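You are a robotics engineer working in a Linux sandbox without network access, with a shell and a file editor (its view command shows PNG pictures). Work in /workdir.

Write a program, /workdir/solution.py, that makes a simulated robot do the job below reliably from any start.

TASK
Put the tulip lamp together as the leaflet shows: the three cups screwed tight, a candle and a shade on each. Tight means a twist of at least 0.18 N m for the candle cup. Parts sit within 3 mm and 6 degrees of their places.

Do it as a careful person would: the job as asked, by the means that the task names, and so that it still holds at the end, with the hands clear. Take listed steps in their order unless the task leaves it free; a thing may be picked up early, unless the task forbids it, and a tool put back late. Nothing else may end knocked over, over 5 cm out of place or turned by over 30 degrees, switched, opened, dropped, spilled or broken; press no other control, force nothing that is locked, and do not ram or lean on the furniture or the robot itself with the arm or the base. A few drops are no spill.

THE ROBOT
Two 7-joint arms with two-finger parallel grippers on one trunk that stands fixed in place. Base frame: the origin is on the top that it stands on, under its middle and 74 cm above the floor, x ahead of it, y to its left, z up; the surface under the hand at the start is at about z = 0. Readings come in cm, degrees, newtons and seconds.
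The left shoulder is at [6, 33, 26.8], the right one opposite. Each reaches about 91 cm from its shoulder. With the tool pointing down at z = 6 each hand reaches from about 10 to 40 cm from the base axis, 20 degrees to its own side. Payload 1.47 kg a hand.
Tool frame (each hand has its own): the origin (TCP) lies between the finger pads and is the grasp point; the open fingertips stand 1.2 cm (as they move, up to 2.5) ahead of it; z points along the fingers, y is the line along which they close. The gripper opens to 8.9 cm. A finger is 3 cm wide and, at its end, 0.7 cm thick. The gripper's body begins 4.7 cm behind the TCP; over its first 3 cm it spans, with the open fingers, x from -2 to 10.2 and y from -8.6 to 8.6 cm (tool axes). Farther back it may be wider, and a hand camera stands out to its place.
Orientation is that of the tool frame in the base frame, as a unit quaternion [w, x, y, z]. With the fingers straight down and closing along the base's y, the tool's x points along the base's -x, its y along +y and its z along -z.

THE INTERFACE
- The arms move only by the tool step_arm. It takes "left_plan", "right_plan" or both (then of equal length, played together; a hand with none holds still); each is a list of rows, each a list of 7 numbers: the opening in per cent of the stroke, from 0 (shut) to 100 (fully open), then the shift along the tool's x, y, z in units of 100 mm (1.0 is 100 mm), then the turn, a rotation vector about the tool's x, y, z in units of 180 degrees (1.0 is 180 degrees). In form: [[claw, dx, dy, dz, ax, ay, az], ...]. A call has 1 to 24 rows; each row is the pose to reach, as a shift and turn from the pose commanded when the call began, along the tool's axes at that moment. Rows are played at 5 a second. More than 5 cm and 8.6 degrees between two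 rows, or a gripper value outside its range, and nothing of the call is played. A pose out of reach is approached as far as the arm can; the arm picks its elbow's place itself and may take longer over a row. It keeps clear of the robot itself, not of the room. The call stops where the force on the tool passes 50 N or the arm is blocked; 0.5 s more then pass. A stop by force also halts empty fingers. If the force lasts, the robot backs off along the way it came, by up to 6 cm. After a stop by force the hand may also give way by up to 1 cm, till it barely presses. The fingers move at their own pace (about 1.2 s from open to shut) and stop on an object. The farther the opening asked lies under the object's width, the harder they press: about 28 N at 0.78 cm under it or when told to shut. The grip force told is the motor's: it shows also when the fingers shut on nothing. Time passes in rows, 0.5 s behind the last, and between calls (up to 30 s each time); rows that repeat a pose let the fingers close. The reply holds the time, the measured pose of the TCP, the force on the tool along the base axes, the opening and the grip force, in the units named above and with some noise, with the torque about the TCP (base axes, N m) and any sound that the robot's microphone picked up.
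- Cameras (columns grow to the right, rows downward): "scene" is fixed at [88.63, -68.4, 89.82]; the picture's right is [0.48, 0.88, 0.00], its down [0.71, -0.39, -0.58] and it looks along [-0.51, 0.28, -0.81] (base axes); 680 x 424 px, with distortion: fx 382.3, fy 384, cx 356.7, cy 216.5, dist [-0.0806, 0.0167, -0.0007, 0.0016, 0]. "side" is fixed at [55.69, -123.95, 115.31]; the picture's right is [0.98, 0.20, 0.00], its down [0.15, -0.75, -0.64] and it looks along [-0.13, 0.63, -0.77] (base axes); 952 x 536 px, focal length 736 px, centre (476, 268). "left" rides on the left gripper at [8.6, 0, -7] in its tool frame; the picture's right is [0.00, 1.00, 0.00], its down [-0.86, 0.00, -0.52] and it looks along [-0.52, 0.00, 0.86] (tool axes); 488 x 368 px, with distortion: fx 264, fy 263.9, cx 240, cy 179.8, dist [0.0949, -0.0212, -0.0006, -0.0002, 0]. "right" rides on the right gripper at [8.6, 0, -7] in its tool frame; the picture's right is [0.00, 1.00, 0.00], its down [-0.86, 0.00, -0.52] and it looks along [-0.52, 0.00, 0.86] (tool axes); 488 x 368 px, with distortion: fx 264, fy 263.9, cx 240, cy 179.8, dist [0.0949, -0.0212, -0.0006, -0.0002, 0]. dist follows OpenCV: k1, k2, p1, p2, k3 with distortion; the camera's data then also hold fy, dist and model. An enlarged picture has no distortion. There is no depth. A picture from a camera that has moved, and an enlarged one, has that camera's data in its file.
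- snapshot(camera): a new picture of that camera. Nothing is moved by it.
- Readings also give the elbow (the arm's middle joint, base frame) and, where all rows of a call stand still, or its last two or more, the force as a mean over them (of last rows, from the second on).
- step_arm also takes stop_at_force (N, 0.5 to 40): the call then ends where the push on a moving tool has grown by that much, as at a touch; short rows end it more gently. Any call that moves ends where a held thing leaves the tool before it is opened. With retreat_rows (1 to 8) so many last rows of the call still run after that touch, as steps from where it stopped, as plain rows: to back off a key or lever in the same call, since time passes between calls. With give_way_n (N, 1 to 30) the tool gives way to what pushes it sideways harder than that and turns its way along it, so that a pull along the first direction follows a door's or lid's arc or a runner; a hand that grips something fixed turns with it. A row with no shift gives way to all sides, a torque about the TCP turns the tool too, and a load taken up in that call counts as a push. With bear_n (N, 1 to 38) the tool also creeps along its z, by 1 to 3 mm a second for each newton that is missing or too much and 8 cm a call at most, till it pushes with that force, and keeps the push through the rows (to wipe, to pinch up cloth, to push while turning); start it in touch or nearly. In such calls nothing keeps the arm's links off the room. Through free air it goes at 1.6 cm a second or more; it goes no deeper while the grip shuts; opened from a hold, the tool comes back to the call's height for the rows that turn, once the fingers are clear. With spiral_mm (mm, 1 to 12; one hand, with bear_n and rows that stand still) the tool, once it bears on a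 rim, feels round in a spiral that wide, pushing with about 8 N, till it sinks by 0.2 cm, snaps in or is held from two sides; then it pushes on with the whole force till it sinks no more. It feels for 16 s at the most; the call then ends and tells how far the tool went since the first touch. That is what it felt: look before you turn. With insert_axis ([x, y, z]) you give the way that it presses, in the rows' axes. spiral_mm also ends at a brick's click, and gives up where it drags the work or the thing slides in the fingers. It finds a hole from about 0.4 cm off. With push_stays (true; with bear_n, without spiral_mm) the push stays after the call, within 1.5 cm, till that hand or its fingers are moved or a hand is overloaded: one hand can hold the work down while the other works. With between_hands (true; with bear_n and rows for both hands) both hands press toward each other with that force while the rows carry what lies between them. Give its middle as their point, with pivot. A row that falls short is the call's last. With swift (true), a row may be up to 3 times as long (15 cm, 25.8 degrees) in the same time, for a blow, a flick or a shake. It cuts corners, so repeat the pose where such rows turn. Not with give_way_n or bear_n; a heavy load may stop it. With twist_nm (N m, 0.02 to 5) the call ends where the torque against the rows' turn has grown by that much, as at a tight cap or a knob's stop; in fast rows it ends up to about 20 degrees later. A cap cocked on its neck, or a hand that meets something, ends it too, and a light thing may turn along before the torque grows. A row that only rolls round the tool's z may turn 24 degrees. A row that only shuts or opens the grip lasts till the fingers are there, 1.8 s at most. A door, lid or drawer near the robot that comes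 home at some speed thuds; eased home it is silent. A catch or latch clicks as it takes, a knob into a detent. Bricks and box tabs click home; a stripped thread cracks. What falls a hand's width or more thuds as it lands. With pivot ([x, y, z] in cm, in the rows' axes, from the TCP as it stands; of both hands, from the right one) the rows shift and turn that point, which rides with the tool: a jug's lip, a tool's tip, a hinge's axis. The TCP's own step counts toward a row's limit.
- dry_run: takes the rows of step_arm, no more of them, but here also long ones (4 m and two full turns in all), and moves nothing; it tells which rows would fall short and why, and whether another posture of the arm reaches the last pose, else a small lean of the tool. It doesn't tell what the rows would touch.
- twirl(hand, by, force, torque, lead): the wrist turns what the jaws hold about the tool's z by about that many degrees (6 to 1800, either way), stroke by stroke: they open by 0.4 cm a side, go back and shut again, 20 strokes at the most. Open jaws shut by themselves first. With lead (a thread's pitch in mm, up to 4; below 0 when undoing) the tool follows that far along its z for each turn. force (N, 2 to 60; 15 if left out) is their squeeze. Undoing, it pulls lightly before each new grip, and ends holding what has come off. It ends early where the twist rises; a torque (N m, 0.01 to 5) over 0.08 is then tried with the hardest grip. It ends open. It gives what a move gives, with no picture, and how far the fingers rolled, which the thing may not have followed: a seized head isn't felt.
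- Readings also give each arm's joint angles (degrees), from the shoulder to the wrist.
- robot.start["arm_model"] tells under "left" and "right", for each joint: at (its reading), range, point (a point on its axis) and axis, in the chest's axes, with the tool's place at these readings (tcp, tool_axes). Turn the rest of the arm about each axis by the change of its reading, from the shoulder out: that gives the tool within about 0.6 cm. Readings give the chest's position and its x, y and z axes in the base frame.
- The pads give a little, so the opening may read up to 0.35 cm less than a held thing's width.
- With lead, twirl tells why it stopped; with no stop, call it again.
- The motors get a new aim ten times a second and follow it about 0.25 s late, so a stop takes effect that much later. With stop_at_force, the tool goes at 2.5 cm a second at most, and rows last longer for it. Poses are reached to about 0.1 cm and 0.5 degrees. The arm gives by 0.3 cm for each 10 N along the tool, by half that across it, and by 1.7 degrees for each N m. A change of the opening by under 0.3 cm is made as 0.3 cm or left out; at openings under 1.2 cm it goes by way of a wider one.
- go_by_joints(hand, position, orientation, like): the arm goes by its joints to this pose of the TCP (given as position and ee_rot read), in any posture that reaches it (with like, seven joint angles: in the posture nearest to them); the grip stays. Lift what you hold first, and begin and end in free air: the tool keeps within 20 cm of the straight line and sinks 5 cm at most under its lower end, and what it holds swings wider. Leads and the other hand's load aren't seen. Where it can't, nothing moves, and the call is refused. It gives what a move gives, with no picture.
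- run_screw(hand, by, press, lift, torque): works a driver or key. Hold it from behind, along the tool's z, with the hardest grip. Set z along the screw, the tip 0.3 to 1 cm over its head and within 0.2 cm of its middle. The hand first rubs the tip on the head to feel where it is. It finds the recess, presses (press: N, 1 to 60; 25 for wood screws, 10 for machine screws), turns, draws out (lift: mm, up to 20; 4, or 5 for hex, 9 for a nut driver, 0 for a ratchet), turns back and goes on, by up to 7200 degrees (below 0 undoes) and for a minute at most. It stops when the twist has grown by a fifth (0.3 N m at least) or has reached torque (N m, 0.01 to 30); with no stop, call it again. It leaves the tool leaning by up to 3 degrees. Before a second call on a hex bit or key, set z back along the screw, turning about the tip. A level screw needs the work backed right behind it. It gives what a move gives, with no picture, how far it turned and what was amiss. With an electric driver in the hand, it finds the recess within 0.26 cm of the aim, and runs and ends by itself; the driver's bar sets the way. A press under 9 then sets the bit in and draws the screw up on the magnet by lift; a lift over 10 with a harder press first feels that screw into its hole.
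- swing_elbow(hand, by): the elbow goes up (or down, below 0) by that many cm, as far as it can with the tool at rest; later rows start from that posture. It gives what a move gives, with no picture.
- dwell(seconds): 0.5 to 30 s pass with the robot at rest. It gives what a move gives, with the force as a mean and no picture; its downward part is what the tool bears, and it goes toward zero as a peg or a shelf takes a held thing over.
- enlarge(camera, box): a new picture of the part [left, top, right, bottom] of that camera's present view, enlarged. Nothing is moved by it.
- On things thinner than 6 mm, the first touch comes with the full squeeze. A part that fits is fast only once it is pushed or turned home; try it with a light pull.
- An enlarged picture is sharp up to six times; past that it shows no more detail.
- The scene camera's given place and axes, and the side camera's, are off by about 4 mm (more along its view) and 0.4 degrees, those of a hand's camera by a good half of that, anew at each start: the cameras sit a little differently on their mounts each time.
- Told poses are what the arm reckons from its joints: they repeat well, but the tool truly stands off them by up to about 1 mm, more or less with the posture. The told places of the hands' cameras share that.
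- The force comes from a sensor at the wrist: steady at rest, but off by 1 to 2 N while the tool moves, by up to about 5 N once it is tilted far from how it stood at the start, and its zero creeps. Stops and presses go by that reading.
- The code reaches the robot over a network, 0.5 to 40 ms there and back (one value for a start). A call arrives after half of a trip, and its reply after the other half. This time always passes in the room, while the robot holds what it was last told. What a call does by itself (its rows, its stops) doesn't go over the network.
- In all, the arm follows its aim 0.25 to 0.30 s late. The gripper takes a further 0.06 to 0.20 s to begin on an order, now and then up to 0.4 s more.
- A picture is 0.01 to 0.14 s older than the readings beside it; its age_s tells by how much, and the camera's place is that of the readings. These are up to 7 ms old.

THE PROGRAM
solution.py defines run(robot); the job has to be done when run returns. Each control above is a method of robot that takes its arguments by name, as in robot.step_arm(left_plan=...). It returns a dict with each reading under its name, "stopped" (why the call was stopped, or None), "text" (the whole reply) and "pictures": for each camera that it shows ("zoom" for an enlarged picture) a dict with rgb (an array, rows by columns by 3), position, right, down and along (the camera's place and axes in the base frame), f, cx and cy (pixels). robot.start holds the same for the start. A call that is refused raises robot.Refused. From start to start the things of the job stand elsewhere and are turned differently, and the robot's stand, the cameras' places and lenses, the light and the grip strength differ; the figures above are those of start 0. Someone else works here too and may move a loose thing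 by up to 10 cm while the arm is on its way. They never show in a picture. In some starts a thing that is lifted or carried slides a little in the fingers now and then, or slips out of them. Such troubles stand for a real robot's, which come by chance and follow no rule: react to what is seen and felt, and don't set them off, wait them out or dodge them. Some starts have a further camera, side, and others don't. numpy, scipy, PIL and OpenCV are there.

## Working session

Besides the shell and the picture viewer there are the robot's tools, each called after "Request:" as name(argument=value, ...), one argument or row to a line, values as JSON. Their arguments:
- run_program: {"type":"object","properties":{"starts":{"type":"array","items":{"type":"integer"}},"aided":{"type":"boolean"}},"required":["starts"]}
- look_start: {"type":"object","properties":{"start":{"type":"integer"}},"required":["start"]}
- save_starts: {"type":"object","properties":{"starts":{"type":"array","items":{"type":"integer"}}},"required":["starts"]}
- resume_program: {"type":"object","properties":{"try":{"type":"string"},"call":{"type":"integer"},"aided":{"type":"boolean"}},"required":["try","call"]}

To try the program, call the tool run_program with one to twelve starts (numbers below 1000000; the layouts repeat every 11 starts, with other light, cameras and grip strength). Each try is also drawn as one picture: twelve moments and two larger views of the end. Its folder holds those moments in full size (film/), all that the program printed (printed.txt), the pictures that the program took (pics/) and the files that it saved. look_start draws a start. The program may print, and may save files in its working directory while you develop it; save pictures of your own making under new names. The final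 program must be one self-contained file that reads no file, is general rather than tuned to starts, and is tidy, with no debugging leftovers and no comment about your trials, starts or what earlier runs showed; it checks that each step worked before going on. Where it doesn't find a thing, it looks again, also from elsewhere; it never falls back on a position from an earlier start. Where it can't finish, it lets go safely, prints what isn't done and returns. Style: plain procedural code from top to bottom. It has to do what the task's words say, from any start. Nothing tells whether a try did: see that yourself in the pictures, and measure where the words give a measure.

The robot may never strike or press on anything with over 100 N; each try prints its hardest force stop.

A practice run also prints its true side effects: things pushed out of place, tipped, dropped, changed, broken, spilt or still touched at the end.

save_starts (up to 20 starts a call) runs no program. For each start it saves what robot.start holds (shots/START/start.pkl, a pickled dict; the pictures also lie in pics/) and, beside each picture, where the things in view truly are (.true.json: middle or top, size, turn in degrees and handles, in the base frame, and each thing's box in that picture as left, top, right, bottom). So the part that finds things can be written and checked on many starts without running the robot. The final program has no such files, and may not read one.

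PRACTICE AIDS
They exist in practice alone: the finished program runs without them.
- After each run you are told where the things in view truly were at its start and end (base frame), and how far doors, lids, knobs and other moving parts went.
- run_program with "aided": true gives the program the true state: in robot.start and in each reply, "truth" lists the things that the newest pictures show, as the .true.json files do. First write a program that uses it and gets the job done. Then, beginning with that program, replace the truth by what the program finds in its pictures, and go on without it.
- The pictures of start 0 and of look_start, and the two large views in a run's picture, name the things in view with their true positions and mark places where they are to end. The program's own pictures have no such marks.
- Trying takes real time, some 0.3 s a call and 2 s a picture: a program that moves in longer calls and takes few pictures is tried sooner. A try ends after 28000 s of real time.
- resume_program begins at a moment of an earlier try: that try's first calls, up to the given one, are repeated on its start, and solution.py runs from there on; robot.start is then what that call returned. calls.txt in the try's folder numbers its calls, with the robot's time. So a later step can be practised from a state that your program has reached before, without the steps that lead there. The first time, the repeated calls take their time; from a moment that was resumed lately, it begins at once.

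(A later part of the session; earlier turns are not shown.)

```bash
cd /workdir && wc -l src/*.py dev/*.py && cat src/a_head.py src/b_shapes.py
```

```text
    54 src/a_head.py
   121 src/b_shapes.py
   296 src/c_pictures.py
   205 src/d_finding.py
   219 src/e_motion.py
   233 src/f_looking.py
   337 src/g_picking.py
   310 src/h_building.py
    79 dev/ba.py
    68 dev/base0.py
    36 dev/dbg.py
     4 dev/ed.py
    24 dev/grid.py
    37 dev/kin0.py
     9 dev/layouts.py
    57 dev/lib.py
     1 dev/model10.py
    10 dev/mont.py
    18 dev/ortho.py
     9 dev/raw.py
     0 dev/resume.py
    10 dev/show.py
    21 dev/stats.py
    27 dev/t1.py
    10 dev/t2.py
    97 dev/t3.py
     7 dev/t_ba1.py
     6 dev/t_ba2.py
    19 dev/t_ba3.py
    29 dev/t_find.py
    37 dev/t_held.py
    20 dev/t_route.py
    34 dev/t_survey.py
     8 dev/truth.py
  2452 total
"""Puts the tulip lamp together: stem, collar, branch, dishes, cups, candles, shades.

Lengths are in cm, angles in degrees, forces in N.  A pose is a point p and a matrix R whose
columns are the axes.  A thing is a dict with its kind and the pose of the middle of its underside.
"""
import cv2
import numpy as np
from scipy.spatial.transform import Rotation

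X, Y, Z = np.eye(3)
world = {}


# ---------------------------------------------------------------- small geometry

def turn(axis, degrees):
    return Rotation.from_rotvec(np.asarray(axis, float) * np.radians(degrees)).as_matrix()


def heading(degrees):
    return np.array([np.cos(np.radians(degrees)), np.sin(np.radians(degrees)), 0.0])


def azimuth(v):
    return np.degrees(np.arctan2(v[..., 1], v[..., 0]))


def wrap(degrees):
    return (degrees + 180) % 360 - 180


def unit(v):
    return v / (np.linalg.norm(v, axis=-1, keepdims=True) + 1e-12)


def angle_between(a, b):
    return np.degrees(np.arccos(np.clip(a @ b, -1, 1)))


def turn_onto(a, b):
    """The smallest rotation that takes direction a to direction b."""
    return turn(unit(np.cross(a, b)), angle_between(a, b))


def level_distance(a, b):
    return np.linalg.norm((a - b)[..., :2], axis=-1)


def tool_down(yaw, lean=0.0):
    """Fingers down and the camera's side towards yaw; a positive lean swings the fingers that way."""
    x = heading(yaw)
    return np.column_stack([x, np.cross(-Z, x), -Z]) @ turn(Y, lean)


# ---------------------------------------------------------------- shapes

def lathe(profile, creases=(), p=(0, 0, 0), R=np.eye(3)):
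    """A solid of revolution.  profile: (radius, height) round its section; creases: corners seen as lines."""
    profile = np.array(profile, float)
    radius, top = profile.max(0)
    section = np.zeros((int(top * 40) + 3, int(radius * 40) + 3), np.uint8)
    outline = np.round(profile * 40 + [0, 1]).astype(np.int32)
    cv2.fillPoly(section, [outline], 1)
    return dict(profile=profile, creases=creases, p=np.array(p, float), R=R,
                half=np.array([radius, radius, top / 2]), section=cv2.erode(section, np.ones((3, 3))) > 0)


def rod(radius, a, b):
    a, b = np.array(a, float), np.array(b, float)
    length = np.linalg.norm(b - a)
    return lathe([(0, 0), (radius, 0), (radius, length), (0, length)], (), a, turn_onto(Z, unit(b - a)))


def box(size, p=(0, 0, 0), R=np.eye(3)):
    """A box that stands with the middle of its underside at p."""
    return dict(p=np.array(p, float), R=R, half=np.array(size, float) / 2)


def stud(p):
    return lathe([(0, 0), (0.3, 0), (0.3, 1.48), (0.2, 1.6), (0, 1.6)], (), p)


def branch_solids():
    solids = [lathe([(0, 0), (1.5, 0), (1.4, 0.4), (1.25, 0.9), (1.12, 2.5), (1.28, 3.0), (1.48, 3.4), (0, 3.4)], (6,)),
              box((1.34, 0.84, 0.04), (0, 0, 3.36))]
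    bends = [(1.1, 1.6), (2.3, 2.35), (3.2, 2.62), (4.0, 2.3), (4.9, 1.1), (5.8, 0.54), (7.3, 0.52)]
    for side in (-1, 1):
        solids += [lathe([(0, 0), (1.28, 0), (1.28, 0.98), (0, 0.98)], (2,), (side * ARM, 0, 0)), stud((side * ARM, 0, 1))]
        solids += [rod(0.4, (side * a[0], 0, a[1]), (side * b[0], 0, b[1])) for a, b in zip(bends, bends[1:])]
    return solids


ARM = 8.5
SHAPES = {
    "stem": [lathe([(0.77, 0), (1.45, 0), (1.45, 0.4), (2.08, 1.3), (2.16, 2.2), (1.52, 3.6), (1.22, 4.5),
                    (1.4, 5.2), (0.77, 5.2)], (0, 1, 7, 8))],
    "collar": [lathe([(0.9, 0), (1.5, 0), (1.7, 0.2), (1.7, 1.0), (1.5, 1.2), (0.9, 1.2), (0.78, 1.07), (0.78, 0.13)],
                     (3, 4, 5, 6))],
    "branch": branch_solids(),
    "dish": [lathe([(0.43, 0), (1.3, 0), (2.66, 0.6), (2.81, 1.2), (2.61, 1.2), (2.42, 0.67), (1.3, 0.4), (0.35, 0.4)],
                   (0, 3, 4, 5, 7))],
    "cup": [lathe([(0.33, 0), (1.2, 0), (1.2, 0.8), (2.1, 1.4), (2.1, 2.4), (1.55, 2.4), (1.55, 3.37), (1.4, 3.6),
                   (1.12, 3.6), (1.04, 3.46), (1.04, 1.8), (0.33, 1.8)], (0, 1, 4, 5, 7, 8, 9))],
    "candle": [lathe([(0, 0), (0.87, 0), (0.97, 0.2), (0.97, 6.4), (0.4, 7.0), (0, 7.0)], (3,))],
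    "shade": [lathe([(1.65, 0), (1.96, 0), (1.9, 1.1), (2.57, 2.17), (2.87, 3.6), (2.7, 5.2), (2.36, 6.9),
                     (2.47, 7.6), (2.9, 8.5), (2.65, 8.5), (2.17, 7.0), (2.55, 3.6), (1.6, 1.1)], (0, 1, 8, 9))],
    "foot": [lathe([(0, 0), (5.98, 0), (5.98, 0.58), (1.6, 2.0), (0, 2.0)]),
             lathe([(0, 0), (0.7, 0), (0.7, 6.4), (0, 6.4)], (), (0, 0, 2)),
             box((1.2, 0.7, 3.4), (0, 0, 8.4)), stud((0, 0, 11.8))],
    "block": [box((15.0, 5.0, 2.1))],
    "leaflet": [box((42.0, 0.3, 30.3), (0, -9.4, 0), turn(X, -30))],
    "column": [lathe([(0, 0), (6.4, 0), (6.4, 1.0), (0, 1.0)]), rod(4.8, (0, 0, 0), (0, 0, 32))],
    "trunk": [rod(5.4, (0, 0, 0), (0, 0, 8)), box((21, 5.5, 3.5), (-2, 0, 8)), rod(2.3, (-0.5, 0, 10), (-14, 0, 75))],
}
SHAPES.update(key=SHAPES["foot"][2:3], pin=SHAPES["foot"][1::2])
BULK = dict(SHAPES, branch=[box((19.6, 3.0, 3.4))], leaflet=SHAPES["leaflet"] + [box((42, 14, 9), (0, 3, 0))])
BULK_SEEN = dict(SHAPES, leaflet=SHAPES["leaflet"] + [box((42, 0.3, 22), (0, 9.6, 0), turn(X, 22)), box((42, 19, 0.3))])


def thing(kind, p, R=np.eye(3)):
    return dict(kind=kind, p=np.array(p, float), R=R)


def solids_of(things, shapes=SHAPES):
    """The solids of these things, placed in the base frame."""
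    return [dict(s, p=t["p"] + t["R"] @ s["p"], R=t["R"] @ s["R"]) for t in things for s in shapes[t["kind"]]]


def height_of(kind):
    return max(s["p"][2] + 2 * s["half"][2] * s["R"][2, 2] for s in SHAPES[kind])


def radius_of(kind):
    return SHAPES[kind][0]["half"][0]


def middle(t):
    return t["p"] + t["R"][:, 2] * height_of(t["kind"]) / 2


def hull_rings(solid, count=24):
    """Rings of points, (rings, count, 3); each two neighbours span one convex piece of the solid."""
    if "profile" in solid:
        around = np.linspace(0, 2 * np.pi, count, endpoint=False)
        r, z = solid["profile"].T[:, :, None]
        local = np.stack([r * np.cos(around), r * np.sin(around), z + 0 * around], -1)
    else:
        local = np.array([[(x, y, z) for x in (-1, 1) for y in (-1, 1)] for z in (0, 2)]) * solid["half"]
    return local @ solid["R"].T + solid["p"]


def distance_to(solid, points):
    """Signed distance from points to the cylinder or box that bounds the solid."""
    local = np.abs((points - solid["p"]) @ solid["R"] - [0, 0, solid["half"][2]])
    if "profile" in solid:
        local = np.stack([np.hypot(local[..., 0], local[..., 1]), local[..., 2]], -1) - solid["half"][1:]
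    else:
        local = local - solid["half"]
    return np.linalg.norm(np.maximum(local, 0), axis=-1) + np.minimum(local.max(-1), 0)


def fingertip(opening):
    """How far the fingertips stand ahead of the TCP at this opening."""
    return np.sqrt(5.5 ** 2 - (opening / 2 - 0.9) ** 2) - 3.0


def finger_solids(p, R, opening):
    solids = []
    for side in (-1, 1):
        for thickness, back in ((0.95, 0.0), (1.5, 0.75), (2.6, 3.4)):
            corner = np.array([0, side * (opening + thickness) / 2, fingertip(opening) - 7])
            solids.append(box((3.1, thickness, 7 - back), p + R @ corner, R))
    return solids
```

```bash
cd /workdir && cat src/g_picking.py
```

```text
# ---------------------------------------------------------------- picking up

# For a part that stands upright and is taken from above: the fingertips' height on it, and its width there.
STRAIGHT_GRIP = dict(stem=(4.35, 2.85), collar=(0.25, 3.4), branch=(0.8, 2.7), dish=(0.25, 5.45), cup=(1.45, 4.15),
                     candle=(4.0, 1.9), shade=(4.3, 5.55))
# For any other grip: the height on the part where the pads meet it, and its width there.
WAIST_GRIP = dict(stem=(2.1, 4.25), collar=(0.6, 3.4), branch=(2.2, 2.7), dish=(0.8, 5.45), cup=(1.9, 4.15),
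                  candle=(3.8, 1.9), shade=(4.2, 5.6))
# A branch on its side is pinched at the top rim of its hub, so that the fingers stay clear of its arms.
HUB_RIM_GRIP = (3.9, 2.95)
LEANS = ((0,), (-8, 8, -16, 16), (-24, 24, -30, 32, -35), (42, 52, 60))
LEAN_RANGE = (-35, 64)
SQUEEZE = 0.95


def grasp_pose(part, yaw, lean):
    """The tool's pose for taking the part, and the part's width between the pads."""
    R = tool_down(yaw, lean)
    if lean == 0 and upright(part):
        height, width = STRAIGHT_GRIP[part["kind"]]
        return part["p"] + (height + fingertip(width)) * Z, R, width
    height, width = HUB_RIM_GRIP if part["kind"] == "branch" and not upright(part) else WAIST_GRIP[part["kind"]]
    contact = part["p"] + height * part["R"][:, 2]
    towards_low_corner = -np.clip(lean / 16, -1, 1) * (contact[2] < 1.5)
    p = contact - R @ [towards_low_corner, 0, fingertip(width) - 0.9]
    lowest = min((p + R @ [x, 0, fingertip(width)])[2] for x in (-1.5, 1.5))
    return p + max(0, 0.22 - lowest) * Z, R, width


def standoff(part, lean):
    """How far back along the fingers the hand waits and looks before it takes the part."""
    top = middle(part)[2] * 2
    return 7.0 if lean > 35 else max(7.0, top / 2 + 4.5)


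def grasp_yaws(part):
    if part["kind"] == "branch" and upright(part):
        return azimuth(part["R"][:, 0]) + np.array([0, 180])
    if part["kind"] == "branch":
        return azimuth(part["R"][:, 2]) + np.array([180])
    if has_direction(part):
        return azimuth(part["R"][:, 2]) + np.array([0, 180])
    return azimuth(part["p"] - arm_base()) + np.arange(-165, 166, 15)


def righting(part, yaw, lean):
    """The lean at which to put the part down again, and how many degrees from upright it then still is."""
    axis = part["R"][:, 2]
    tilt = np.degrees(np.arctan2(axis @ heading(yaw), axis[2]))
    senses = (1, -1) if abs(tilt) > 170 else (np.sign(tilt),)
    if part["kind"] == "dish" and abs(tilt) > 170:
        options = [(lean + sense * 100, 0) for sense in senses]
    else:
        rests = sorted(other for other in (0, *FALLEN[part["kind"]]) if other == 0 or 0 < other < abs(tilt) - 20)
        options = [(lean + sense * (abs(tilt) - other), other) for other in rests for sense in senses]
    for new, left in options:
        if LEAN_RANGE[0] - 10 < new < LEAN_RANGE[1] + 10:
            return np.clip(new, *LEAN_RANGE), left
    return lean, abs(tilt) + 1


def rate_grasps(part, choices):
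    """For choices of (yaw, lean): grasps that the arm can reach and approach, with the room that each has."""
    hand, grasps, poses = world["hand"], [], []
    for yaw, lean in choices:
        p, R, width = grasp_pose(part, yaw, lean)
        back = standoff(part, lean)
        grasps.append(dict(part=part, yaw=yaw, lean=lean, p=p, R=R, width=width, back=back))
        poses += [(p - share * back * R[:, 2], R) for share in (0, 0.25, 0.5, 0.75, 1)]
    q, inside = postures(hand, np.array([p for p, _ in poses]), np.array([R for _, R in poses]))
    rated = []
    for grasp, q_way, ok in zip(grasps, q.reshape(-1, 5, 7), inside.reshape(-1, 5).all(1)):
        if not ok or np.abs(np.diff(q_way, axis=0)).max() > 30:
            continue
        for spare in (2.0, 1.1):
            opening = min(grasp["width"] + spare, STROKE)
            gaps = clearance(hand, q_way, opening, ignore=part)
            room = min(gaps.min(), gaps[-1] - 0.5)
            if room > (0.6 if spare > 1.5 else 0.15):
                worth = min(room, 2.0) + 0.5 * spare - 0.004 * abs(q_way[0, 6]) - 0.02 * abs(grasp["lean"])
                rated.append(dict(grasp, opening=opening, worth=worth))
                break
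    return rated


def best_grasp(parts):
    """The best grasp on any of the parts: from straight above if possible, else one that brings it nearer to that."""
    found = []
    for leans in LEANS:
        for part in parts:
            if part["kind"] == "branch" and not upright(part) and leans is not LEANS[-1]:
                continue
            choices = [(yaw, lean) for yaw in grasp_yaws(part) for lean in leans
                       if not any(abs(wrap(yaw - y)) < 20 and lean == l for y, l in part.get("failed", ()))]
            for grasp in rate_grasps(part, choices) if choices else ():
                grasp["put_lean"], left = righting(part, grasp["yaw"], grasp["lean"])
                grasp["direct"] = grasp["lean"] == 0 and upright(part)
                found.append((grasp["worth"] - left + 3 * upright(part), left, grasp))
        if any(left == 0 for _, left, _ in found):
            break
    return max(found, key=lambda entry: entry[0])[2] if found else None


def confirm(part, reach):
    """Refits a loose part in a close picture; returns whether it is there."""
    view, others = close_view(middle(part), size_of(part) + reach), known_things(part)
    fitted = settle([view], [part], others, reach)[0]
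    match, share = edge_match(view, [fitted], others)
    if part["kind"] in ("stem", "dish") and abs(part["R"][2, 2]) > 0.97 and part.get("unproven", True):
        flipped = resting(part["kind"], middle(fitted), 0, 180 * upright(part))
        flipped = settle([view], [flipped], others, 1.0)[0]
        part["unproven"] = False
        if edge_match(view, [flipped], others)[0] > match + 0.06:
            part.update(p=flipped["p"], R=flipped["R"])
            return False
    debug("confirm", view, [fitted], others, match, share, (fitted["p"] - part["p"]).round(2))
    if match < 0.45 or share < 0.25:
        return False
    part.update(p=fitted["p"], R=fitted["R"])
    return True


def regrasp(grasp):
    """The same grasp on the part where it is now known to be, or None if that has no room."""
    part = grasp["part"]
    yaw = grasp["yaw"]
    if has_direction(part):
        yaw = min(grasp_yaws(part), key=lambda other: abs(wrap(other - grasp["yaw"])))
    rated = rate_grasps(part, [(yaw, grasp["lean"])])
    return dict(grasp, **rated[0]) if rated else None


def holds(width):
    return abs(float(read("opening")) - width) < 0.55 and float(read("finger_force")) > 8


def reach_in(grasp):
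    """Lowers the open hand round the part; returns whether it got there.

    The arm keeps its distance from its own column, so there the fingers take the part a little further out."""
    outwards = unit((grasp["p"] - arm_base()) * [1, 1, 0])
    for shift in (0.0, 0.35, 0.6, 0.85):
        p = grasp["p"] + shift * outwards
        go(p - (grasp["back"] - 1) * grasp["R"][:, 2], grasp["R"], 2.0)
        if go(p, grasp["R"], 0.5, stop_at_force=6):
            return False
        if np.linalg.norm(tool_pose()[0] - p) < 0.2:
            return True
    return False


def close_on(part, width):
    """Shuts the fingers on the part; returns whether they hold it."""
    set_opening(width - SQUEEZE)
    if not holds(width):
        return False
    p, R = tool_pose()
    forget(part)
    world["held"] = dict(thing(part["kind"], (part["p"] - p) @ R, R.T @ part["R"]), width=width)
    world["held"]["p"][1] -= middle(world["held"])[1]
    return True


def pick(grasp):
    """Takes the part; returns whether the hand has it."""
    part = grasp["part"]

    def give_up(why, back=0.0):
        note("could not take the", part["kind"] + ":", why)
        part.setdefault("failed", []).append((grasp["yaw"], grasp["lean"]))
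        if back:
            set_opening(grasp["opening"])
            go(grasp["p"] - back * grasp["R"][:, 2], grasp["R"], 2.0)
        return False

    set_opening(grasp["opening"])
    if not travel(grasp["p"] - grasp["back"] * grasp["R"][:, 2], grasp["R"]):
        return give_up("no way there")
    rest()
    update_map([wide_view(world["hand"], tiled=False)])
    if not any(t is part for t in world["loose"]):
        return False
    if not confirm(part, 0.8):
        forget(part)
        return False
    fresh = regrasp(grasp)
    if fresh is None:
        return give_up("no room for the hand")
    if abs(fresh["opening"] - grasp["opening"]) > 0.1:
        set_opening(fresh["opening"])
    grasp = fresh
    if not reach_in(grasp):
        return give_up("the fingers did not get down to it", grasp["back"])
    seen_at = middle(part)
    if not confirm(part, 0.5):
        forget(part)
        return give_up("it is not between the fingers", grasp["back"])
    if level_distance(middle(part), seen_at) > 0.12:
        go(tool_pose()[0] + (middle(part) - seen_at) * [1, 1, 0], grasp["R"], 0.3, stop_at_force=6)
    if not close_on(part, grasp["width"]):
        return give_up(f"the opening reads {read('opening')}", grasp["back"])
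    p, R = tool_pose()
    go(p - grasp["back"] * R[:, 2], R, 1.5)
    return still_held()


def still_held():
    """Checks the grip; where the part has gone, opens the hand and notes the place."""
    if world["held"] and not holds(world["held"]["width"]):
        note("the", world["held"]["kind"], "has slipped out")
        world.update(held=None, lost_near=tool_pose()[0])
        set_opening(STROKE)
    return world["held"] is not None


def measure_held():
    """Refits the held part in the hand; returns whether the picture shows it there."""
    before = held_things()
    p, R = tool_pose()
    x, y, z = R.T
    view = close_view(middle(before[0]), min(size_of(before[0]) + 0.8, 9))
    ways = freedom([0.15 * x, 0.06 * y, 0.025 * z], [0.3 * x, 1.0 * y] + [1.0 * z] * (before[0]["kind"] == "branch"))
    pads = p + (fingertip(world["held"]["width"]) - 0.7) * z
    nudges = np.array([np.r_[a * x + b * y, 0, 0, 0] for a in np.linspace(-0.5, 0.5, 21) for b in np.linspace(-0.15, 0.15, 7)])
    fitted = refine([view], search([view], before, nudges), ways, pivot=pads, reaches=(0.15, 0.1, 0.08, 0.08))
    slides = np.array([np.r_[a * x + b * z, np.radians(c) * y] for a in np.linspace(-1.5, 1.5, 31)
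                       for b in np.linspace(-0.6, 1.8, 17) for c in range(-28, 29, 4)])
    slid = before
    for scale in (1.0, 0.4, 0.15):
        slid = search([view], slid, slides * scale, pivot=pads)
    for _ in range(2):
        slid = refine([view], slid, ways * 5, pivot=pads)
    match, slid_match = edge_match(view, fitted)[0], edge_match(view, slid)[0]
    debug("held", view, fitted, [], match, slid_match, world["held"]["p"].round(2), *[(((t[0]["p"] - p) @ R).round(2), np.degrees(Rotation.from_matrix(t[0]["R"] @ before[0]["R"].T).as_rotvec() @ R).round(1)) for t in (fitted, slid)])
    if slid_match > match + 0.035:
        fitted, match = slid, slid_match
    if match > 0.45:
        world["held"].update(p=(fitted[0]["p"] - p) @ R, R=R.T @ fitted[0]["R"])
    return match > 0.45


def free_spots(kind):
    """Places on the table within easy reach, those with much room and near the hand first."""
    base, here = arm_base(), tool_pose()[0]
    spots = np.array([base + reach * heading(a) for reach in range(28, 60, 3) for a in range(-180, 180, 5)])
    spots = spots[[cv2.pointPolygonTest(world["table"], (float(x), float(y)), True) > 0 for x, y, _ in spots]]
    room = np.min([distance_to(solid, spots + 1.0 * Z) for solid in solids_of(room_things(), BULK)], 0)
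    worth = np.minimum(room, 14 if kind == "branch" else 9) - 0.04 * level_distance(spots, here)
    return spots[np.argsort(-worth)][:150]


def put_down(lean):
    """Sets the held part on a free spot with the tool at this lean, and lets go."""
    hand, held = world["hand"], world["held"]
    if not still_held():
        return
    opening = min(held["width"] + 1.4, STROKE)

    def pose_for(spot, yaw):
        R = tool_down(yaw, lean)
        part = thing(held["kind"], R @ held["p"], R @ held["R"])
        lowest = min(hull_rings(s)[..., 2].min() for s in solids_of([part]))
        return spot - middle(part) * [1, 1, 0] - lowest * Z, R

    for spot in free_spots(held["kind"]):
        for swing in (0, -30, 30, -60, 60, -90, 90):
            yaw = azimuth(spot - arm_base()) + swing
            p, R = pose_for(spot, yaw)
            way = np.array([p, p + 3 * Z, p + 6 * Z, p - 3.5 * R[:, 2], p - 7 * R[:, 2]])
            q, inside = postures(hand, way, np.array([R] * 5))
            if not inside.all() or clearance(hand, q, opening).min() < 0.3 or clearance(hand, q[:3], opening, held).min() < 0.3:
                continue
            arrived = travel(p + 6 * Z, R)
            if not still_held():
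                return
            if not arrived:
                continue
            rest()
            measure_held()
            update_map([wide_view(hand, tiled=False)])
            if clearance(hand, q, opening).min() < 0.2 or clearance(hand, q[:3], opening, held).min() < 0.2:
                continue
            axis = R @ held["R"][:, 2]
            if axis[2] > 0.9:
                lean += np.clip(np.degrees(np.arctan2(axis @ heading(yaw), axis[2])), LEAN_RANGE[0] - lean, LEAN_RANGE[1] - lean)
            p, R = pose_for(spot, yaw)
            go(p + 1.0 * Z, R, 1.5, stop_at_force=8)
            go(p - 0.15 * Z, R, 0.12, stop_at_force=3)
            if not still_held():
                return
            part = held_things()[0]
            world["held"] = None
            set_opening(opening)
            go(tool_pose()[0] - 7 * R[:, 2], R, 1.5)
            tilt = angle_between(part["R"][:, 2], Z)
            tilt = 0 if tilt < 30 else min(FALLEN[part["kind"]] + (0,), key=lambda other: abs(other - tilt) + 30 * (other == 180))
            yaw = azimuth(part["R"][:, 0]) if part["kind"] == "branch" else azimuth(part["R"][:, 2]) + 90
            world["loose"].append(resting(part["kind"], middle(part), yaw, tilt))
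            return
    note("there is no free spot for the", held["kind"])


def in_the_way(parts):
    """Loose parts that stand close to any of these."""
    return [t for t in world["loose"] if t["kind"] in STRAIGHT_GRIP and t["kind"] != parts[0]["kind"]
            and min(level_distance(middle(t), middle(part)) for part in parts) < size_of(t) + 9]


def fetch(kind):
    """Gets a part of this kind into the hand, upright and held from above; returns whether it did."""
    searches = 0
    for _ in range(16):
        if world["held"]:
            return False
        if world["lost_near"] is not None:
            look_for_lost(world["lost_near"])
            world["lost_near"] = None
        parts = [t for t in world["loose"] if t["kind"] == kind]
        grasp = best_grasp(parts)
        if grasp is None and searches:
            grasp = best_grasp(in_the_way(parts)) if parts else None
            for part in parts:
                part["failed"] = []
        if grasp is None:
            searches += 1
            if searches > 2:
                return False
            world["lost_near"] = (parts or world["lamp"])[0]["p"]
            continue
        note("taking the", grasp["part"]["kind"], "at", middle(grasp["part"]).round(1), "lean", grasp["lean"])
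        if pick(grasp):
            if grasp["direct"] and grasp["part"]["kind"] == kind:
                return True
            put_down(grasp["put_lean"])
        elif max(missing_things().values()) > 0 and world["lost_near"] is None:
            world["lost_near"] = grasp["p"]
    return False
```

```bash
cd /workdir && cat src/d_finding.py src/e_motion.py
```

```text
# ---------------------------------------------------------------- finding things

COUNT = dict(foot=1, block=1, stem=1, collar=1, branch=1, dish=3, cup=3, candle=3, shade=3)
GROUPS = (("red", ("shade", "stem")), ("yellow", ("foot",)), ("yellow", ("block",)), ("yellow", ("branch",)),
          ("yellow", ("cup", "collar")), ("pale", ("dish", "candle")))
SURE = 0.56
# The tilts, other than upright, at which a part can come to rest.
FALLEN = dict(stem=(180, 104, 84, 64), collar=(90,), branch=(90, -90), dish=(180,), cup=(180, 120, 90, 57), candle=(90,),
              shade=(180, 90, 76))
GIRTH = {"shade": (1.2, 5), "stem": (0.9, 3.2), "foot": (3, 8), "block": (1.4, 4), "branch": (0.7, 2.6),
         "cup": (1.0, 3.2), "collar": (0.7, 2.4), "dish": (0.9, 4.5), "candle": (0.45, 3.5)}


def robot_screens(camera):
    """Solids for what the robot itself hides from this camera."""
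    solids = solids_of(world["fixtures"])
    for hand in ("left", "right"):
        p, R = tool_pose(hand)
        solids += finger_solids(p, R, float(read("opening", hand)))
        joints = forward(hand, read("joint angles", hand))[2][0]
        solids.append(rod(7.0, joints[0], joints[3]))
        if hand != camera:
            solids += [rod(6.5, joints[3], joints[4]), rod(6.0, joints[4], p - 22 * R[:, 2]),
                       box((17, 16, 22), p + R @ [2.5, 0, -26], R)]
    return solids


def colours(view):
    """Masks for red, yellow and pale things and for printed paper, judged against the table's own grey."""
    if "colours" not in view:
        per_cm = view["f"] / view["p"][2]
        rgb = cv2.GaussianBlur(view["rgb"].astype(np.float32), (0, 0), 1.0) + 8
        light, tint = np.log(rgb.mean(2)), np.log(rgb[:, :, :2] / rgb[:, :, 1:])
        free = view["inside"] & ~grown(silhouette(view, view["screens"]), 3)
        strength = np.sqrt(view["tensor"][:, :, 0] + view["tensor"][:, :, 2])
        plain = free & grown(strength < 2.2 * view["grain"], -3) & (np.abs(tint).max(2) < 0.3)
        if plain.any():
            tint, light = tint - np.median(tint[plain], axis=0), light - np.percentile(light[plain], 40)
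        red = (tint[:, :, 0] > 0.3) & (tint[:, :, 0] > 1.3 * tint[:, :, 1])
        yellow = (tint[:, :, 1] > 0.15) & (tint.sum(2) > 0.33) & ~red
        white = (light > 0.25) & (np.abs(tint).max(2) < 0.2)
        pale = ((strength > 4 * view["grain"]) | white) & free & ~grown(red | yellow, 4)
        pale = grown(grown(pale, 0.6 * per_cm), -0.6 * per_cm)
        pale &= ~grown(grown(pale, -4.5 * per_cm), 4.8 * per_cm)
        paper = grown(grown(white & free, 3 * per_cm), -3 * per_cm)
        paper &= grown(paper & grown(red | yellow, -2) & ~grown(~paper, 0.5 * per_cm), 9 * per_cm)
        view["colours"] = dict(free=free, red=red & free, yellow=yellow & free, paper=paper & free, pale=pale & free)
    return view["colours"]


def resting(kind, centre, yaw=0.0, tilt=0.0):
    """A thing at rest on the table with its middle over centre."""
    t = thing(kind, np.zeros(3), turn(Z, yaw) @ turn(X, tilt))
    lowest = min(hull_rings(s)[..., 2].min() for s in solids_of([t]))
    return dict(t, p=(centre - middle(t)) * [1, 1, 0] - lowest * Z)


def upright(t):
    return t["R"][2, 2] > 0.97


def has_direction(t):
    return t["kind"] in ("block", "branch", "leaflet") or abs(t["R"][2, 2]) < 0.97


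def settle(views, things, others, reach=0.6, turning=4.0):
    """Fits things that stand on the table to the views, from a guess that may be off by about so much."""
    turning *= has_direction(things[0])
    turns = np.unique(turning * np.linspace(-1, 1, 7))
    things = search(views, things, level_twists(reach, max(reach / 8, 0.2), turns), others)
    return refine(views, things, freedom([X, Y], [turning * Z]), others)


def support(views, things, others):
    """Over all views: how well the things' edges show, and how many whole sights of them that comes from."""
    match, share = np.array([edge_match(view, things, others) for view in views]).T
    return (match * share).sum() / max(share.sum(), 1e-6), share.sum()


def patch_near(view, pixels, start, kind):
    """The middle and the direction of the patch of pixels that a thing of this kind at start would cover."""
    height = min(height_of(kind), 2 * radius_of(kind), 2.0 if kind == "foot" else 9) / 2
    span = {"branch": 11, "block": 9, "foot": 7}.get(kind, 0.65 * np.hypot(height_of(kind), 2 * radius_of(kind)))
    window = span * view["f"] / np.linalg.norm(point_at(view, start, height) - view["p"])
    for _ in range(3):
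        near = pixels[np.linalg.norm(pixels - start, axis=1) < window]
        start = near.mean(0) if len(near) else start
    axis = np.linalg.eigh((near - start).T @ (near - start))[1][:, 1]
    return start, azimuth(point_at(view, start + axis, height) - point_at(view, start, height))


def guesses(view, pixels, start, kind, fallen):
    pixel, direction = patch_near(view, pixels, start, kind)
    for tilt in FALLEN.get(kind, ()) if fallen else (0,):
        if kind in ("branch", "block") or tilt in (0, 180):
            yaws = [direction]
        else:
            yaws = direction + 90 + np.arange(0, 360, 180 if kind == "candle" else 45)
        for yaw in yaws:
            height = 1.0 if kind == "foot" else middle(resting(kind, np.zeros(3), yaw, tilt))[2]
            yield resting(kind, point_at(view, pixel, height), yaw, tilt)


def overlaps(t, others):
    own = part_balls(t["kind"])[:, :3] @ t["R"].T + t["p"] if t["kind"] in COUNT and t["kind"] not in ("foot", "block") else middle(t)[None]
    solids = solids_of([o for o in others if o["kind"] != "leaflet"] + world["fixtures"])
    return any(distance_to(solid, own).min() < -0.1 for solid in solids)


def judge(view, views, guess, colour, others):
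    """Fits a guess; returns the fitted thing and its merit, which is positive only for a sure find."""
    slim = guess["kind"] in ("branch", "block", "candle")
    t = settle([view], [guess], others, 2.4 if colour == "pale" else 1.6, 9 if slim else 21)[0]
    match, share = edge_match(view, [t], others)
    if match < 0.5 or share < 0.45:
        return t, -1
    t = settle(views, [t], others, 0.6)[0] if len(views) > 1 else t
    t["match"], sights = support(views, [t], others)
    masks = colours(view)
    body = silhouette(view, solids_of([t])) & masks["free"]
    own = ~(masks["red"] | masks["yellow"]) if colour == "pale" else masks[colour]
    if not body.any() or own[body].mean() < (0.85 if colour == "pale" else 0.35) or sights < 0.6:
        return t, -1
    size = np.sqrt(body.sum()) * np.linalg.norm(t["p"] - view["p"]) / view["f"]
    return t, (t["match"] - SURE) * size * min(sights, 2.5)


def patches(view, colour, known):
    """Patches of this colour that no known thing explains: thickest pixel, half width in cm, and pixels."""
    per_cm = view["f"] / view["p"][2]
    mask = colours(view)[colour] & ~grown(silhouette(view, solids_of(known, BULK_SEEN)), 0.35 * per_cm)
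    mask = grown(grown(mask, 0.8 * per_cm), -0.8 * per_cm) & grown(view["inside"], -2)
    labels, depth = cv2.connectedComponents(mask.astype(np.uint8))[1], thickness(mask)
    for _ in range(20):
        row, column = np.unravel_index(depth.argmax(), depth.shape)
        start, width = np.array([column, row], float), depth[row, column]
        if width < 0.4 * per_cm:
            return
        spot = point_at(view, start, 1.5)
        if within_room(spot):
            pixels = np.argwhere(labels == labels[row, column])[:, ::-1].astype(float)
            yield start, width * ((spot - view["p"]) @ view["R"][:, 2]) / view["f"], pixels
        cv2.circle(depth, (int(column), int(row)), int(2 * width + 1.0 * per_cm), 0, -1)


def find_group(views, colour, kinds, known, fallen):
    """Things of these kinds that the views show besides the known ones, the surest first."""
    candidates = []
    for view in views:
        certain = [t for _, t in candidates if t["match"] > 0.75 and t["kind"] == kinds[0]]
        for start, girth, pixels in patches(view, colour, known + certain):
            for kind in [k for k in kinds if GIRTH[k][0] < girth < GIRTH[k][1]]:
                for guess in guesses(view, pixels, start, kind, fallen):
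                    t, merit = judge(view, views, guess, colour, known + certain)
                    if merit > 0:
                        candidates.append((merit, t))
    found = []
    for _, t in sorted(candidates, key=lambda candidate: -candidate[0]):
        if not overlaps(t, known + found) and not any(overlaps(other, [t]) for other in found):
            found.append(t)
    return found


def within_room(spot):
    near = min(level_distance(spot, arm_base(hand)) for hand in ("left", "right")) < 92
    return near and (not world["wall"] or spot @ world["wall"][0] < world["wall"][1])


def find_leaflet(views):
    """The leaflet is the white, leaning board with grey table round it."""
    grid = np.stack(np.meshgrid(np.arange(-30, 130), np.arange(-90, 90)), -1).astype(float)
    board = SHAPES["leaflet"][0]
    front = [board["p"] + board["R"] @ [x, 0, z] for x in np.linspace(-19.5, 19.5, 9) for z in (1.5, 8, 15, 22, 28)]
    around = [np.array([x, -11.5, 0]) for x in np.linspace(-20, 20, 15)]
    around += [board["p"] + board["R"] @ [x, 0, z] for x in (-23, 23) for z in np.linspace(1.5, 28, 9)]
    layers = {}
    for height in {round(point[2], 1) for point in front + around}:
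        points = np.dstack([grid, np.full(grid.shape[:2], height)])
        votes = [sample(colours(v)["paper"] * 2.0 - colours(v)["free"], project(v, points)) for v in views]
        layers[height] = np.sum(votes, 0).astype(np.float32)
    candidates = []
    for yaw in range(0, 360, 4):
        total = 0
        for points, weight in ((front, 1.0), (around, -1.0)):
            for point in points:
                x, y, _ = turn(Z, yaw) @ point
                total = total + weight * np.roll(layers[round(point[2], 1)], (-round(y), -round(x)), (0, 1))
        candidates.append((total.max(), thing("leaflet", [*grid.reshape(-1, 2)[total.argmax()], 0], turn(Z, yaw))))
    fitted = [settle(views, [t], [], 2.0)[0] for _, t in sorted(candidates, key=lambda c: -c[0])[:12:2]]
    best = max(fitted, key=lambda t: np.prod(support(views, [t], [])))
    return best if support(views, [best], [])[0] > 0.4 else None


def find_all(views, known, missing, elsewhere=()):
    """New things in the views: the missing numbers of each kind, and upright ones of kinds thought to be elsewhere."""
    found = []
    for fallen in (False, True):
        for colour, kinds in GROUPS:
            short = {kind: missing.get(kind, 0) - sum(t["kind"] == kind for t in found) for kind in kinds}
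            kinds = [k for k in kinds if (short[k] > 0 and k in FALLEN if fallen else short[k] > 0 or k in elsewhere)]
            for t in find_group(views, colour, kinds, known + found, fallen) if kinds else ():
                if short[t["kind"]] > 0 or t["kind"] in elsewhere and not fallen and t["match"] > 0.68:
                    found.append(t)
                    short[t["kind"]] -= 1
    return found
# ---------------------------------------------------------------- the arms

HANDS = ("left", "right")
STROKE = 8.89
TRAVEL_MARGIN = 2.0
TRAVEL_HEIGHT = 10.0


def call(name, **arguments):
    """Runs a control that moves, and keeps its readings."""
    world["reading"] = getattr(world["robot"], name)(**arguments)
    return world["reading"]


def read(name, hand=None):
    return np.array(world["reading"][f"{hand or world['hand']}_{name}"], float)


def tool_pose(hand=None):
    return read("position", hand), Rotation.from_quat(np.roll(read("ee_rot", hand), -1)).as_matrix()


def arm_base(hand=None):
    return (np.array(world["model"][hand or world["hand"]]["point"][0]) + world["chest"]) * [1, 1, 0]


def forward(hand, q):
    """For rows of joint angles: the tool's pose, and a point and the axis of each joint."""
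    model = world["model"][hand]
    q = np.atleast_2d(q)
    R, shift = np.tile(np.eye(3), (len(q), 1, 1)), np.tile(world["chest"], (len(q), 1))
    points, axes = [], []
    for i in range(7):
        axis, point = unit(np.array(model["axis"][i])), np.array(model["point"][i])
        points.append(R @ point + shift)
        axes.append(R @ axis)
        R = R @ Rotation.from_rotvec(np.radians(q[:, i:i + 1] - model["at"][i]) * axis).as_matrix()
        shift = points[-1] - R @ point
    return R @ model["tcp"] + shift, R @ np.array(model["tool_axes"]).T, np.stack(points, 1), np.stack(axes, 1)


def postures(hand, p, R):
    """Joint angles with the elbow upright for these poses, and whether each is within the joints' ranges."""
    model = world["model"][hand]
    p, R = np.atleast_2d(p), R.reshape(-1, 3, 3)
    sense = np.sign(model["axis"][0][2])
    bearing = azimuth(p - 25 * R[:, :, 2] - arm_base(hand))
    q = np.tile([0.0, -15, 0, 120, 0, 70, 0], (len(p), 1))
    q[:, 0] = sense * bearing
    q[:, 6] = wrap(sense * (bearing - azimuth(np.cross(R[:, :, 1], -Z))))
    free = [0, 1, 3, 4, 5, 6]
    for _ in range(25):
        at, axes_now, points, axes = forward(hand, q)
        error = np.hstack([p - at, 20 * Rotation.from_matrix(R @ axes_now.transpose(0, 2, 1)).as_rotvec()])
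        J = np.concatenate([np.cross(axes, at[:, None] - points), 20 * axes], 2)[:, free]
        step = np.degrees(np.linalg.solve(J @ J.transpose(0, 2, 1) + np.eye(6), J @ error[:, :, None])[:, :, 0])
        q[:, free] += step * np.minimum(1, 20 / (np.abs(step).max(1, keepdims=True) + 1e-9))
    q[:, 6] = wrap(q[:, 6])
    low, high = np.array(model["range"]).T
    inside = ((q > low + 3) & (q < high - 3)).all(1) & (q[:, 3] > 35) & (q[:, 5] > 3)
    return q, inside & (np.linalg.norm(error, axis=1) < 0.1)


def hand_balls(opening):
    """Balls (x, y, z, radius) that cover the hand, in the tool frame; the first twelve are the fingers."""
    y, tip = opening / 2, fingertip(opening)
    balls = [(x, s * (y + 0.45), tip - 0.5, 0.65) for s in (-1, 1) for x in (-1, 1)]
    balls += [(x, s * (y + 0.7), tip - z, 0.95) for s in (-1, 1) for x in (-0.7, 0.7) for z in (1.7, 3.2)]
    for s in (-1, 1):
        balls += [(0, s * (y + 1.0), tip - 4.8, 1.5), (0, s * (y + 2.8), tip - 6.5, 1.7),
                  (0, s * (y + 2.8), tip - 8.2, 1.7), (0, s * 3, -7, 2.7), (0, s * 2, -10.5, 3.5)]
    balls += [(0, 0, -7, 2.7), (-4, 0, -9.6, 2.7), (8.9, 0, -7.9, 2.9), (5.5, 0, -10.5, 1.6)]
    balls += [(0, 0, -z, 4.8) for z in (14, 18, 22, 25)]
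    return np.array(balls)


def arm_balls(points):
    """Balls (N, 6, 4) round the wrist, the forearm and the upper arm."""
    shoulder, elbow, wrist = points[:, 0], points[:, 3], points[:, 4]
    centres = [wrist, (2 * wrist + elbow) / 3, (wrist + 2 * elbow) / 3, elbow, (elbow + shoulder) / 2, shoulder]
    radii = np.tile([6.5, 7, 8, 9, 9, 8], (len(points), 1))
    return np.concatenate([np.stack(centres, 1), radii[:, :, None]], 2)


def body_balls(hand, q, opening):
    p, R, points, _ = forward(hand, q)
    balls = hand_balls(opening)
    placed = p[:, None] + balls[:, :3] @ R.transpose(0, 2, 1)
    placed = np.concatenate([placed, np.tile(balls[None, :, 3:], (len(p), 1, 1))], 2)
    return np.concatenate([placed, arm_balls(points)], 1)


def part_balls(kind):
    """Balls (x, y, z, radius) that cover a part, in its own frame."""
    if kind == "branch":
        return np.array([(x, 0, 1.7, 2.3) for x in np.linspace(-8.5, 8.5, 7)])
    radius, height = radius_of(kind), height_of(kind)
    if height < radius:
        return np.array([(*(heading(a)[:2] * (radius - 0.8)), height / 2, 1.1) for a in range(0, 360, 40)])
    return np.array([(0, 0, z, radius * 1.1) for z in np.linspace(radius * 0.6, height - radius * 0.6, 5)])


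def room_things():
    return world["fixtures"] + world["furniture"] + world["lamp"] + world["loose"]


def clearance(hand, q, opening, held=None, ignore=None):
    """For rows of joint angles: the least distance of the arm, and of what it holds, from everything else."""
    balls = body_balls(hand, q, opening)
    gaps = [(balls[:, 12:, 2] - balls[:, 12:, 3]).min(1)]
    if held:
        p, R, _, _ = forward(hand, q)
        own = part_balls(held["kind"])
        placed = p[:, None] + (own[:, :3] @ held["R"].T + held["p"]) @ R.transpose(0, 2, 1)
        balls = np.concatenate([np.concatenate([placed, np.tile(own[None, :, 3:], (len(p), 1, 1))], 2), balls], 1)
    moving = balls[:, :-2]
    for solid in solids_of([t for t in room_things() if t is not ignore], BULK):
        gaps.append((distance_to(solid, moving[..., :3]) - moving[..., 3]).min(1))
    other = "left" if hand == "right" else "right"
    others = body_balls(other, read("joint angles", other), STROKE)[0, 12:]
    apart = np.linalg.norm(moving[:, :, None, :3] - others[:, :3], axis=-1) - moving[:, :, None, 3] - others[:, 3]
    gaps.append(apart.min((1, 2)) - 1)
    if world["wall"]:
        normal, offset = world["wall"]
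        gaps.append((offset - moving[..., :3] @ normal - moving[..., 3]).min(1))
    return np.min(gaps, 0)


def rows_to(p, R, step=4.0, hand=None):
    """Rows for a straight move from where the tool is; the last ones are shorter."""
    hand = hand or world["hand"]
    start, axes = tool_pose(hand)
    shift, rotation = (p - start) @ axes, Rotation.from_matrix(axes.T @ R).as_rotvec()
    count = int(np.clip(np.ceil(max(np.linalg.norm(shift) / step, np.linalg.norm(rotation) / 0.12)), 1, 24))
    return [[world["claw"][hand]] + [float(v) for v in np.r_[shift / 10, rotation / np.pi] * (i + 1) / count]
            for i in range(count)]


def go(p, R=None, step=4.0, hand=None, **options):
    """A straight move; returns why it stopped, if it did."""
    hand = hand or world["hand"]
    R = tool_pose(hand)[1] if R is None else R
    return call("step_arm", **{hand + "_plan": rows_to(p, R, step, hand)}, **options)["stopped"]


def set_opening(width):
    world["claw"][world["hand"]] = float(np.clip(100 * width / STROKE, 0, 100))
    call("step_arm", **{world["hand"] + "_plan": [[world["claw"][world["hand"]], 0, 0, 0, 0, 0, 0]]})


def raised_postures(hand, q):
    """Postures with the tool upright and high above the table, near the bearing at which q has the tool."""
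    p, base = forward(hand, q)[0][0], arm_base(hand)
    bearing, reach = azimuth(p - base), np.clip(level_distance(p, base), 22, 60)
    spots = [base + r * heading(bearing) + height * Z for r in (reach, 17, 24, 36, 48) for height in (20, 28, 36, 44)]
    raised, inside = postures(hand, np.array(spots), np.array([tool_down(bearing)] * len(spots)))
    raised[:, 6] = q[6]
    return list(raised[inside])


def find_route(hand, goal):
    """Postures from the present one to goal whose way is clear, or None."""
    start, opening = read("joint angles", hand), float(read("opening", hand))
    held = world["held"] if hand == world["hand"] else None
    ends = np.array([start, goal])
    end_points, end_gaps = forward(hand, ends)[0], clearance(hand, ends, opening, held)
    hang = held["p"][2] if held else 2.5

    def clear(a, b):
        q = np.linspace(a, b, int(np.abs(b - a).max() / 3) + 3)
        points = forward(hand, q)[0]
        from_ends = np.linalg.norm(points[:, None] - end_points, axis=2)
        lowest = np.minimum(TRAVEL_HEIGHT + hang, (end_points[:, 2] - 1 + 0.4 * from_ends).min(1))
        needed = np.minimum(TRAVEL_MARGIN, (end_gaps - 0.4 + 0.2 * from_ends).min(1))
        return (points[:, 2] >= lowest).all() and (clearance(hand, q, opening, held) >= needed).all()

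    if end_gaps[1] < 0:
        return None
    if clear(start, goal):
        return [start, goal]
    vias = raised_postures(hand, start) + raised_postures(hand, goal)
    ups, downs = [q for q in vias if clear(start, q)], [q for q in vias if clear(q, goal)]
    routes = [[start, a, goal] if a is b else [start, a, b, goal] for a in ups for b in downs]
    routes.sort(key=lambda route: (np.linalg.norm(np.diff(route, axis=0)[:, :6], axis=1) + 15).sum())
    return next((route for route in routes if len(route) == 3 or clear(route[1], route[2])), None)


def travel(p, R, hand=None):
    """Takes the tool to this pose by a clear way; returns whether it got there."""
    hand = hand or world["hand"]
    goal, inside = postures(hand, p, R)
    if np.abs(goal[0] - read("joint angles", hand)).max() < 0.3:
        return True
    route = find_route(hand, goal[0]) if inside[0] else None
    if route is None:
        return False
    longest = 35 if world["held"] else 70
    hops = []
    for a, b in zip(route, route[1:]):
        count = int(np.abs((b - a) * [1, 1, 1, 1, 0.5, 1, 0.4]).max() / longest) + 1
        hops += list(np.linspace(a, b, count + 1)[1:])
    for i, q in enumerate(hops):
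        at, axes = (p, R) if i == len(hops) - 1 else (value[0] for value in forward(hand, q)[:2])
        try:
            reply = call("go_by_joints", hand=hand, position=at.tolist(), like=q.tolist(),
                         orientation=np.roll(Rotation.from_matrix(axes).as_quat(), 1).tolist())
        except world["robot"].Refused as refusal:
            note("the arm refused a move:", refusal)
            return False
        if reply["stopped"]:
            note("a move was stopped:", reply["stopped"])
            return False
    return True


def note(*words):
    print(f"{world['reading']['time']:7.1f} s ", *words)
```

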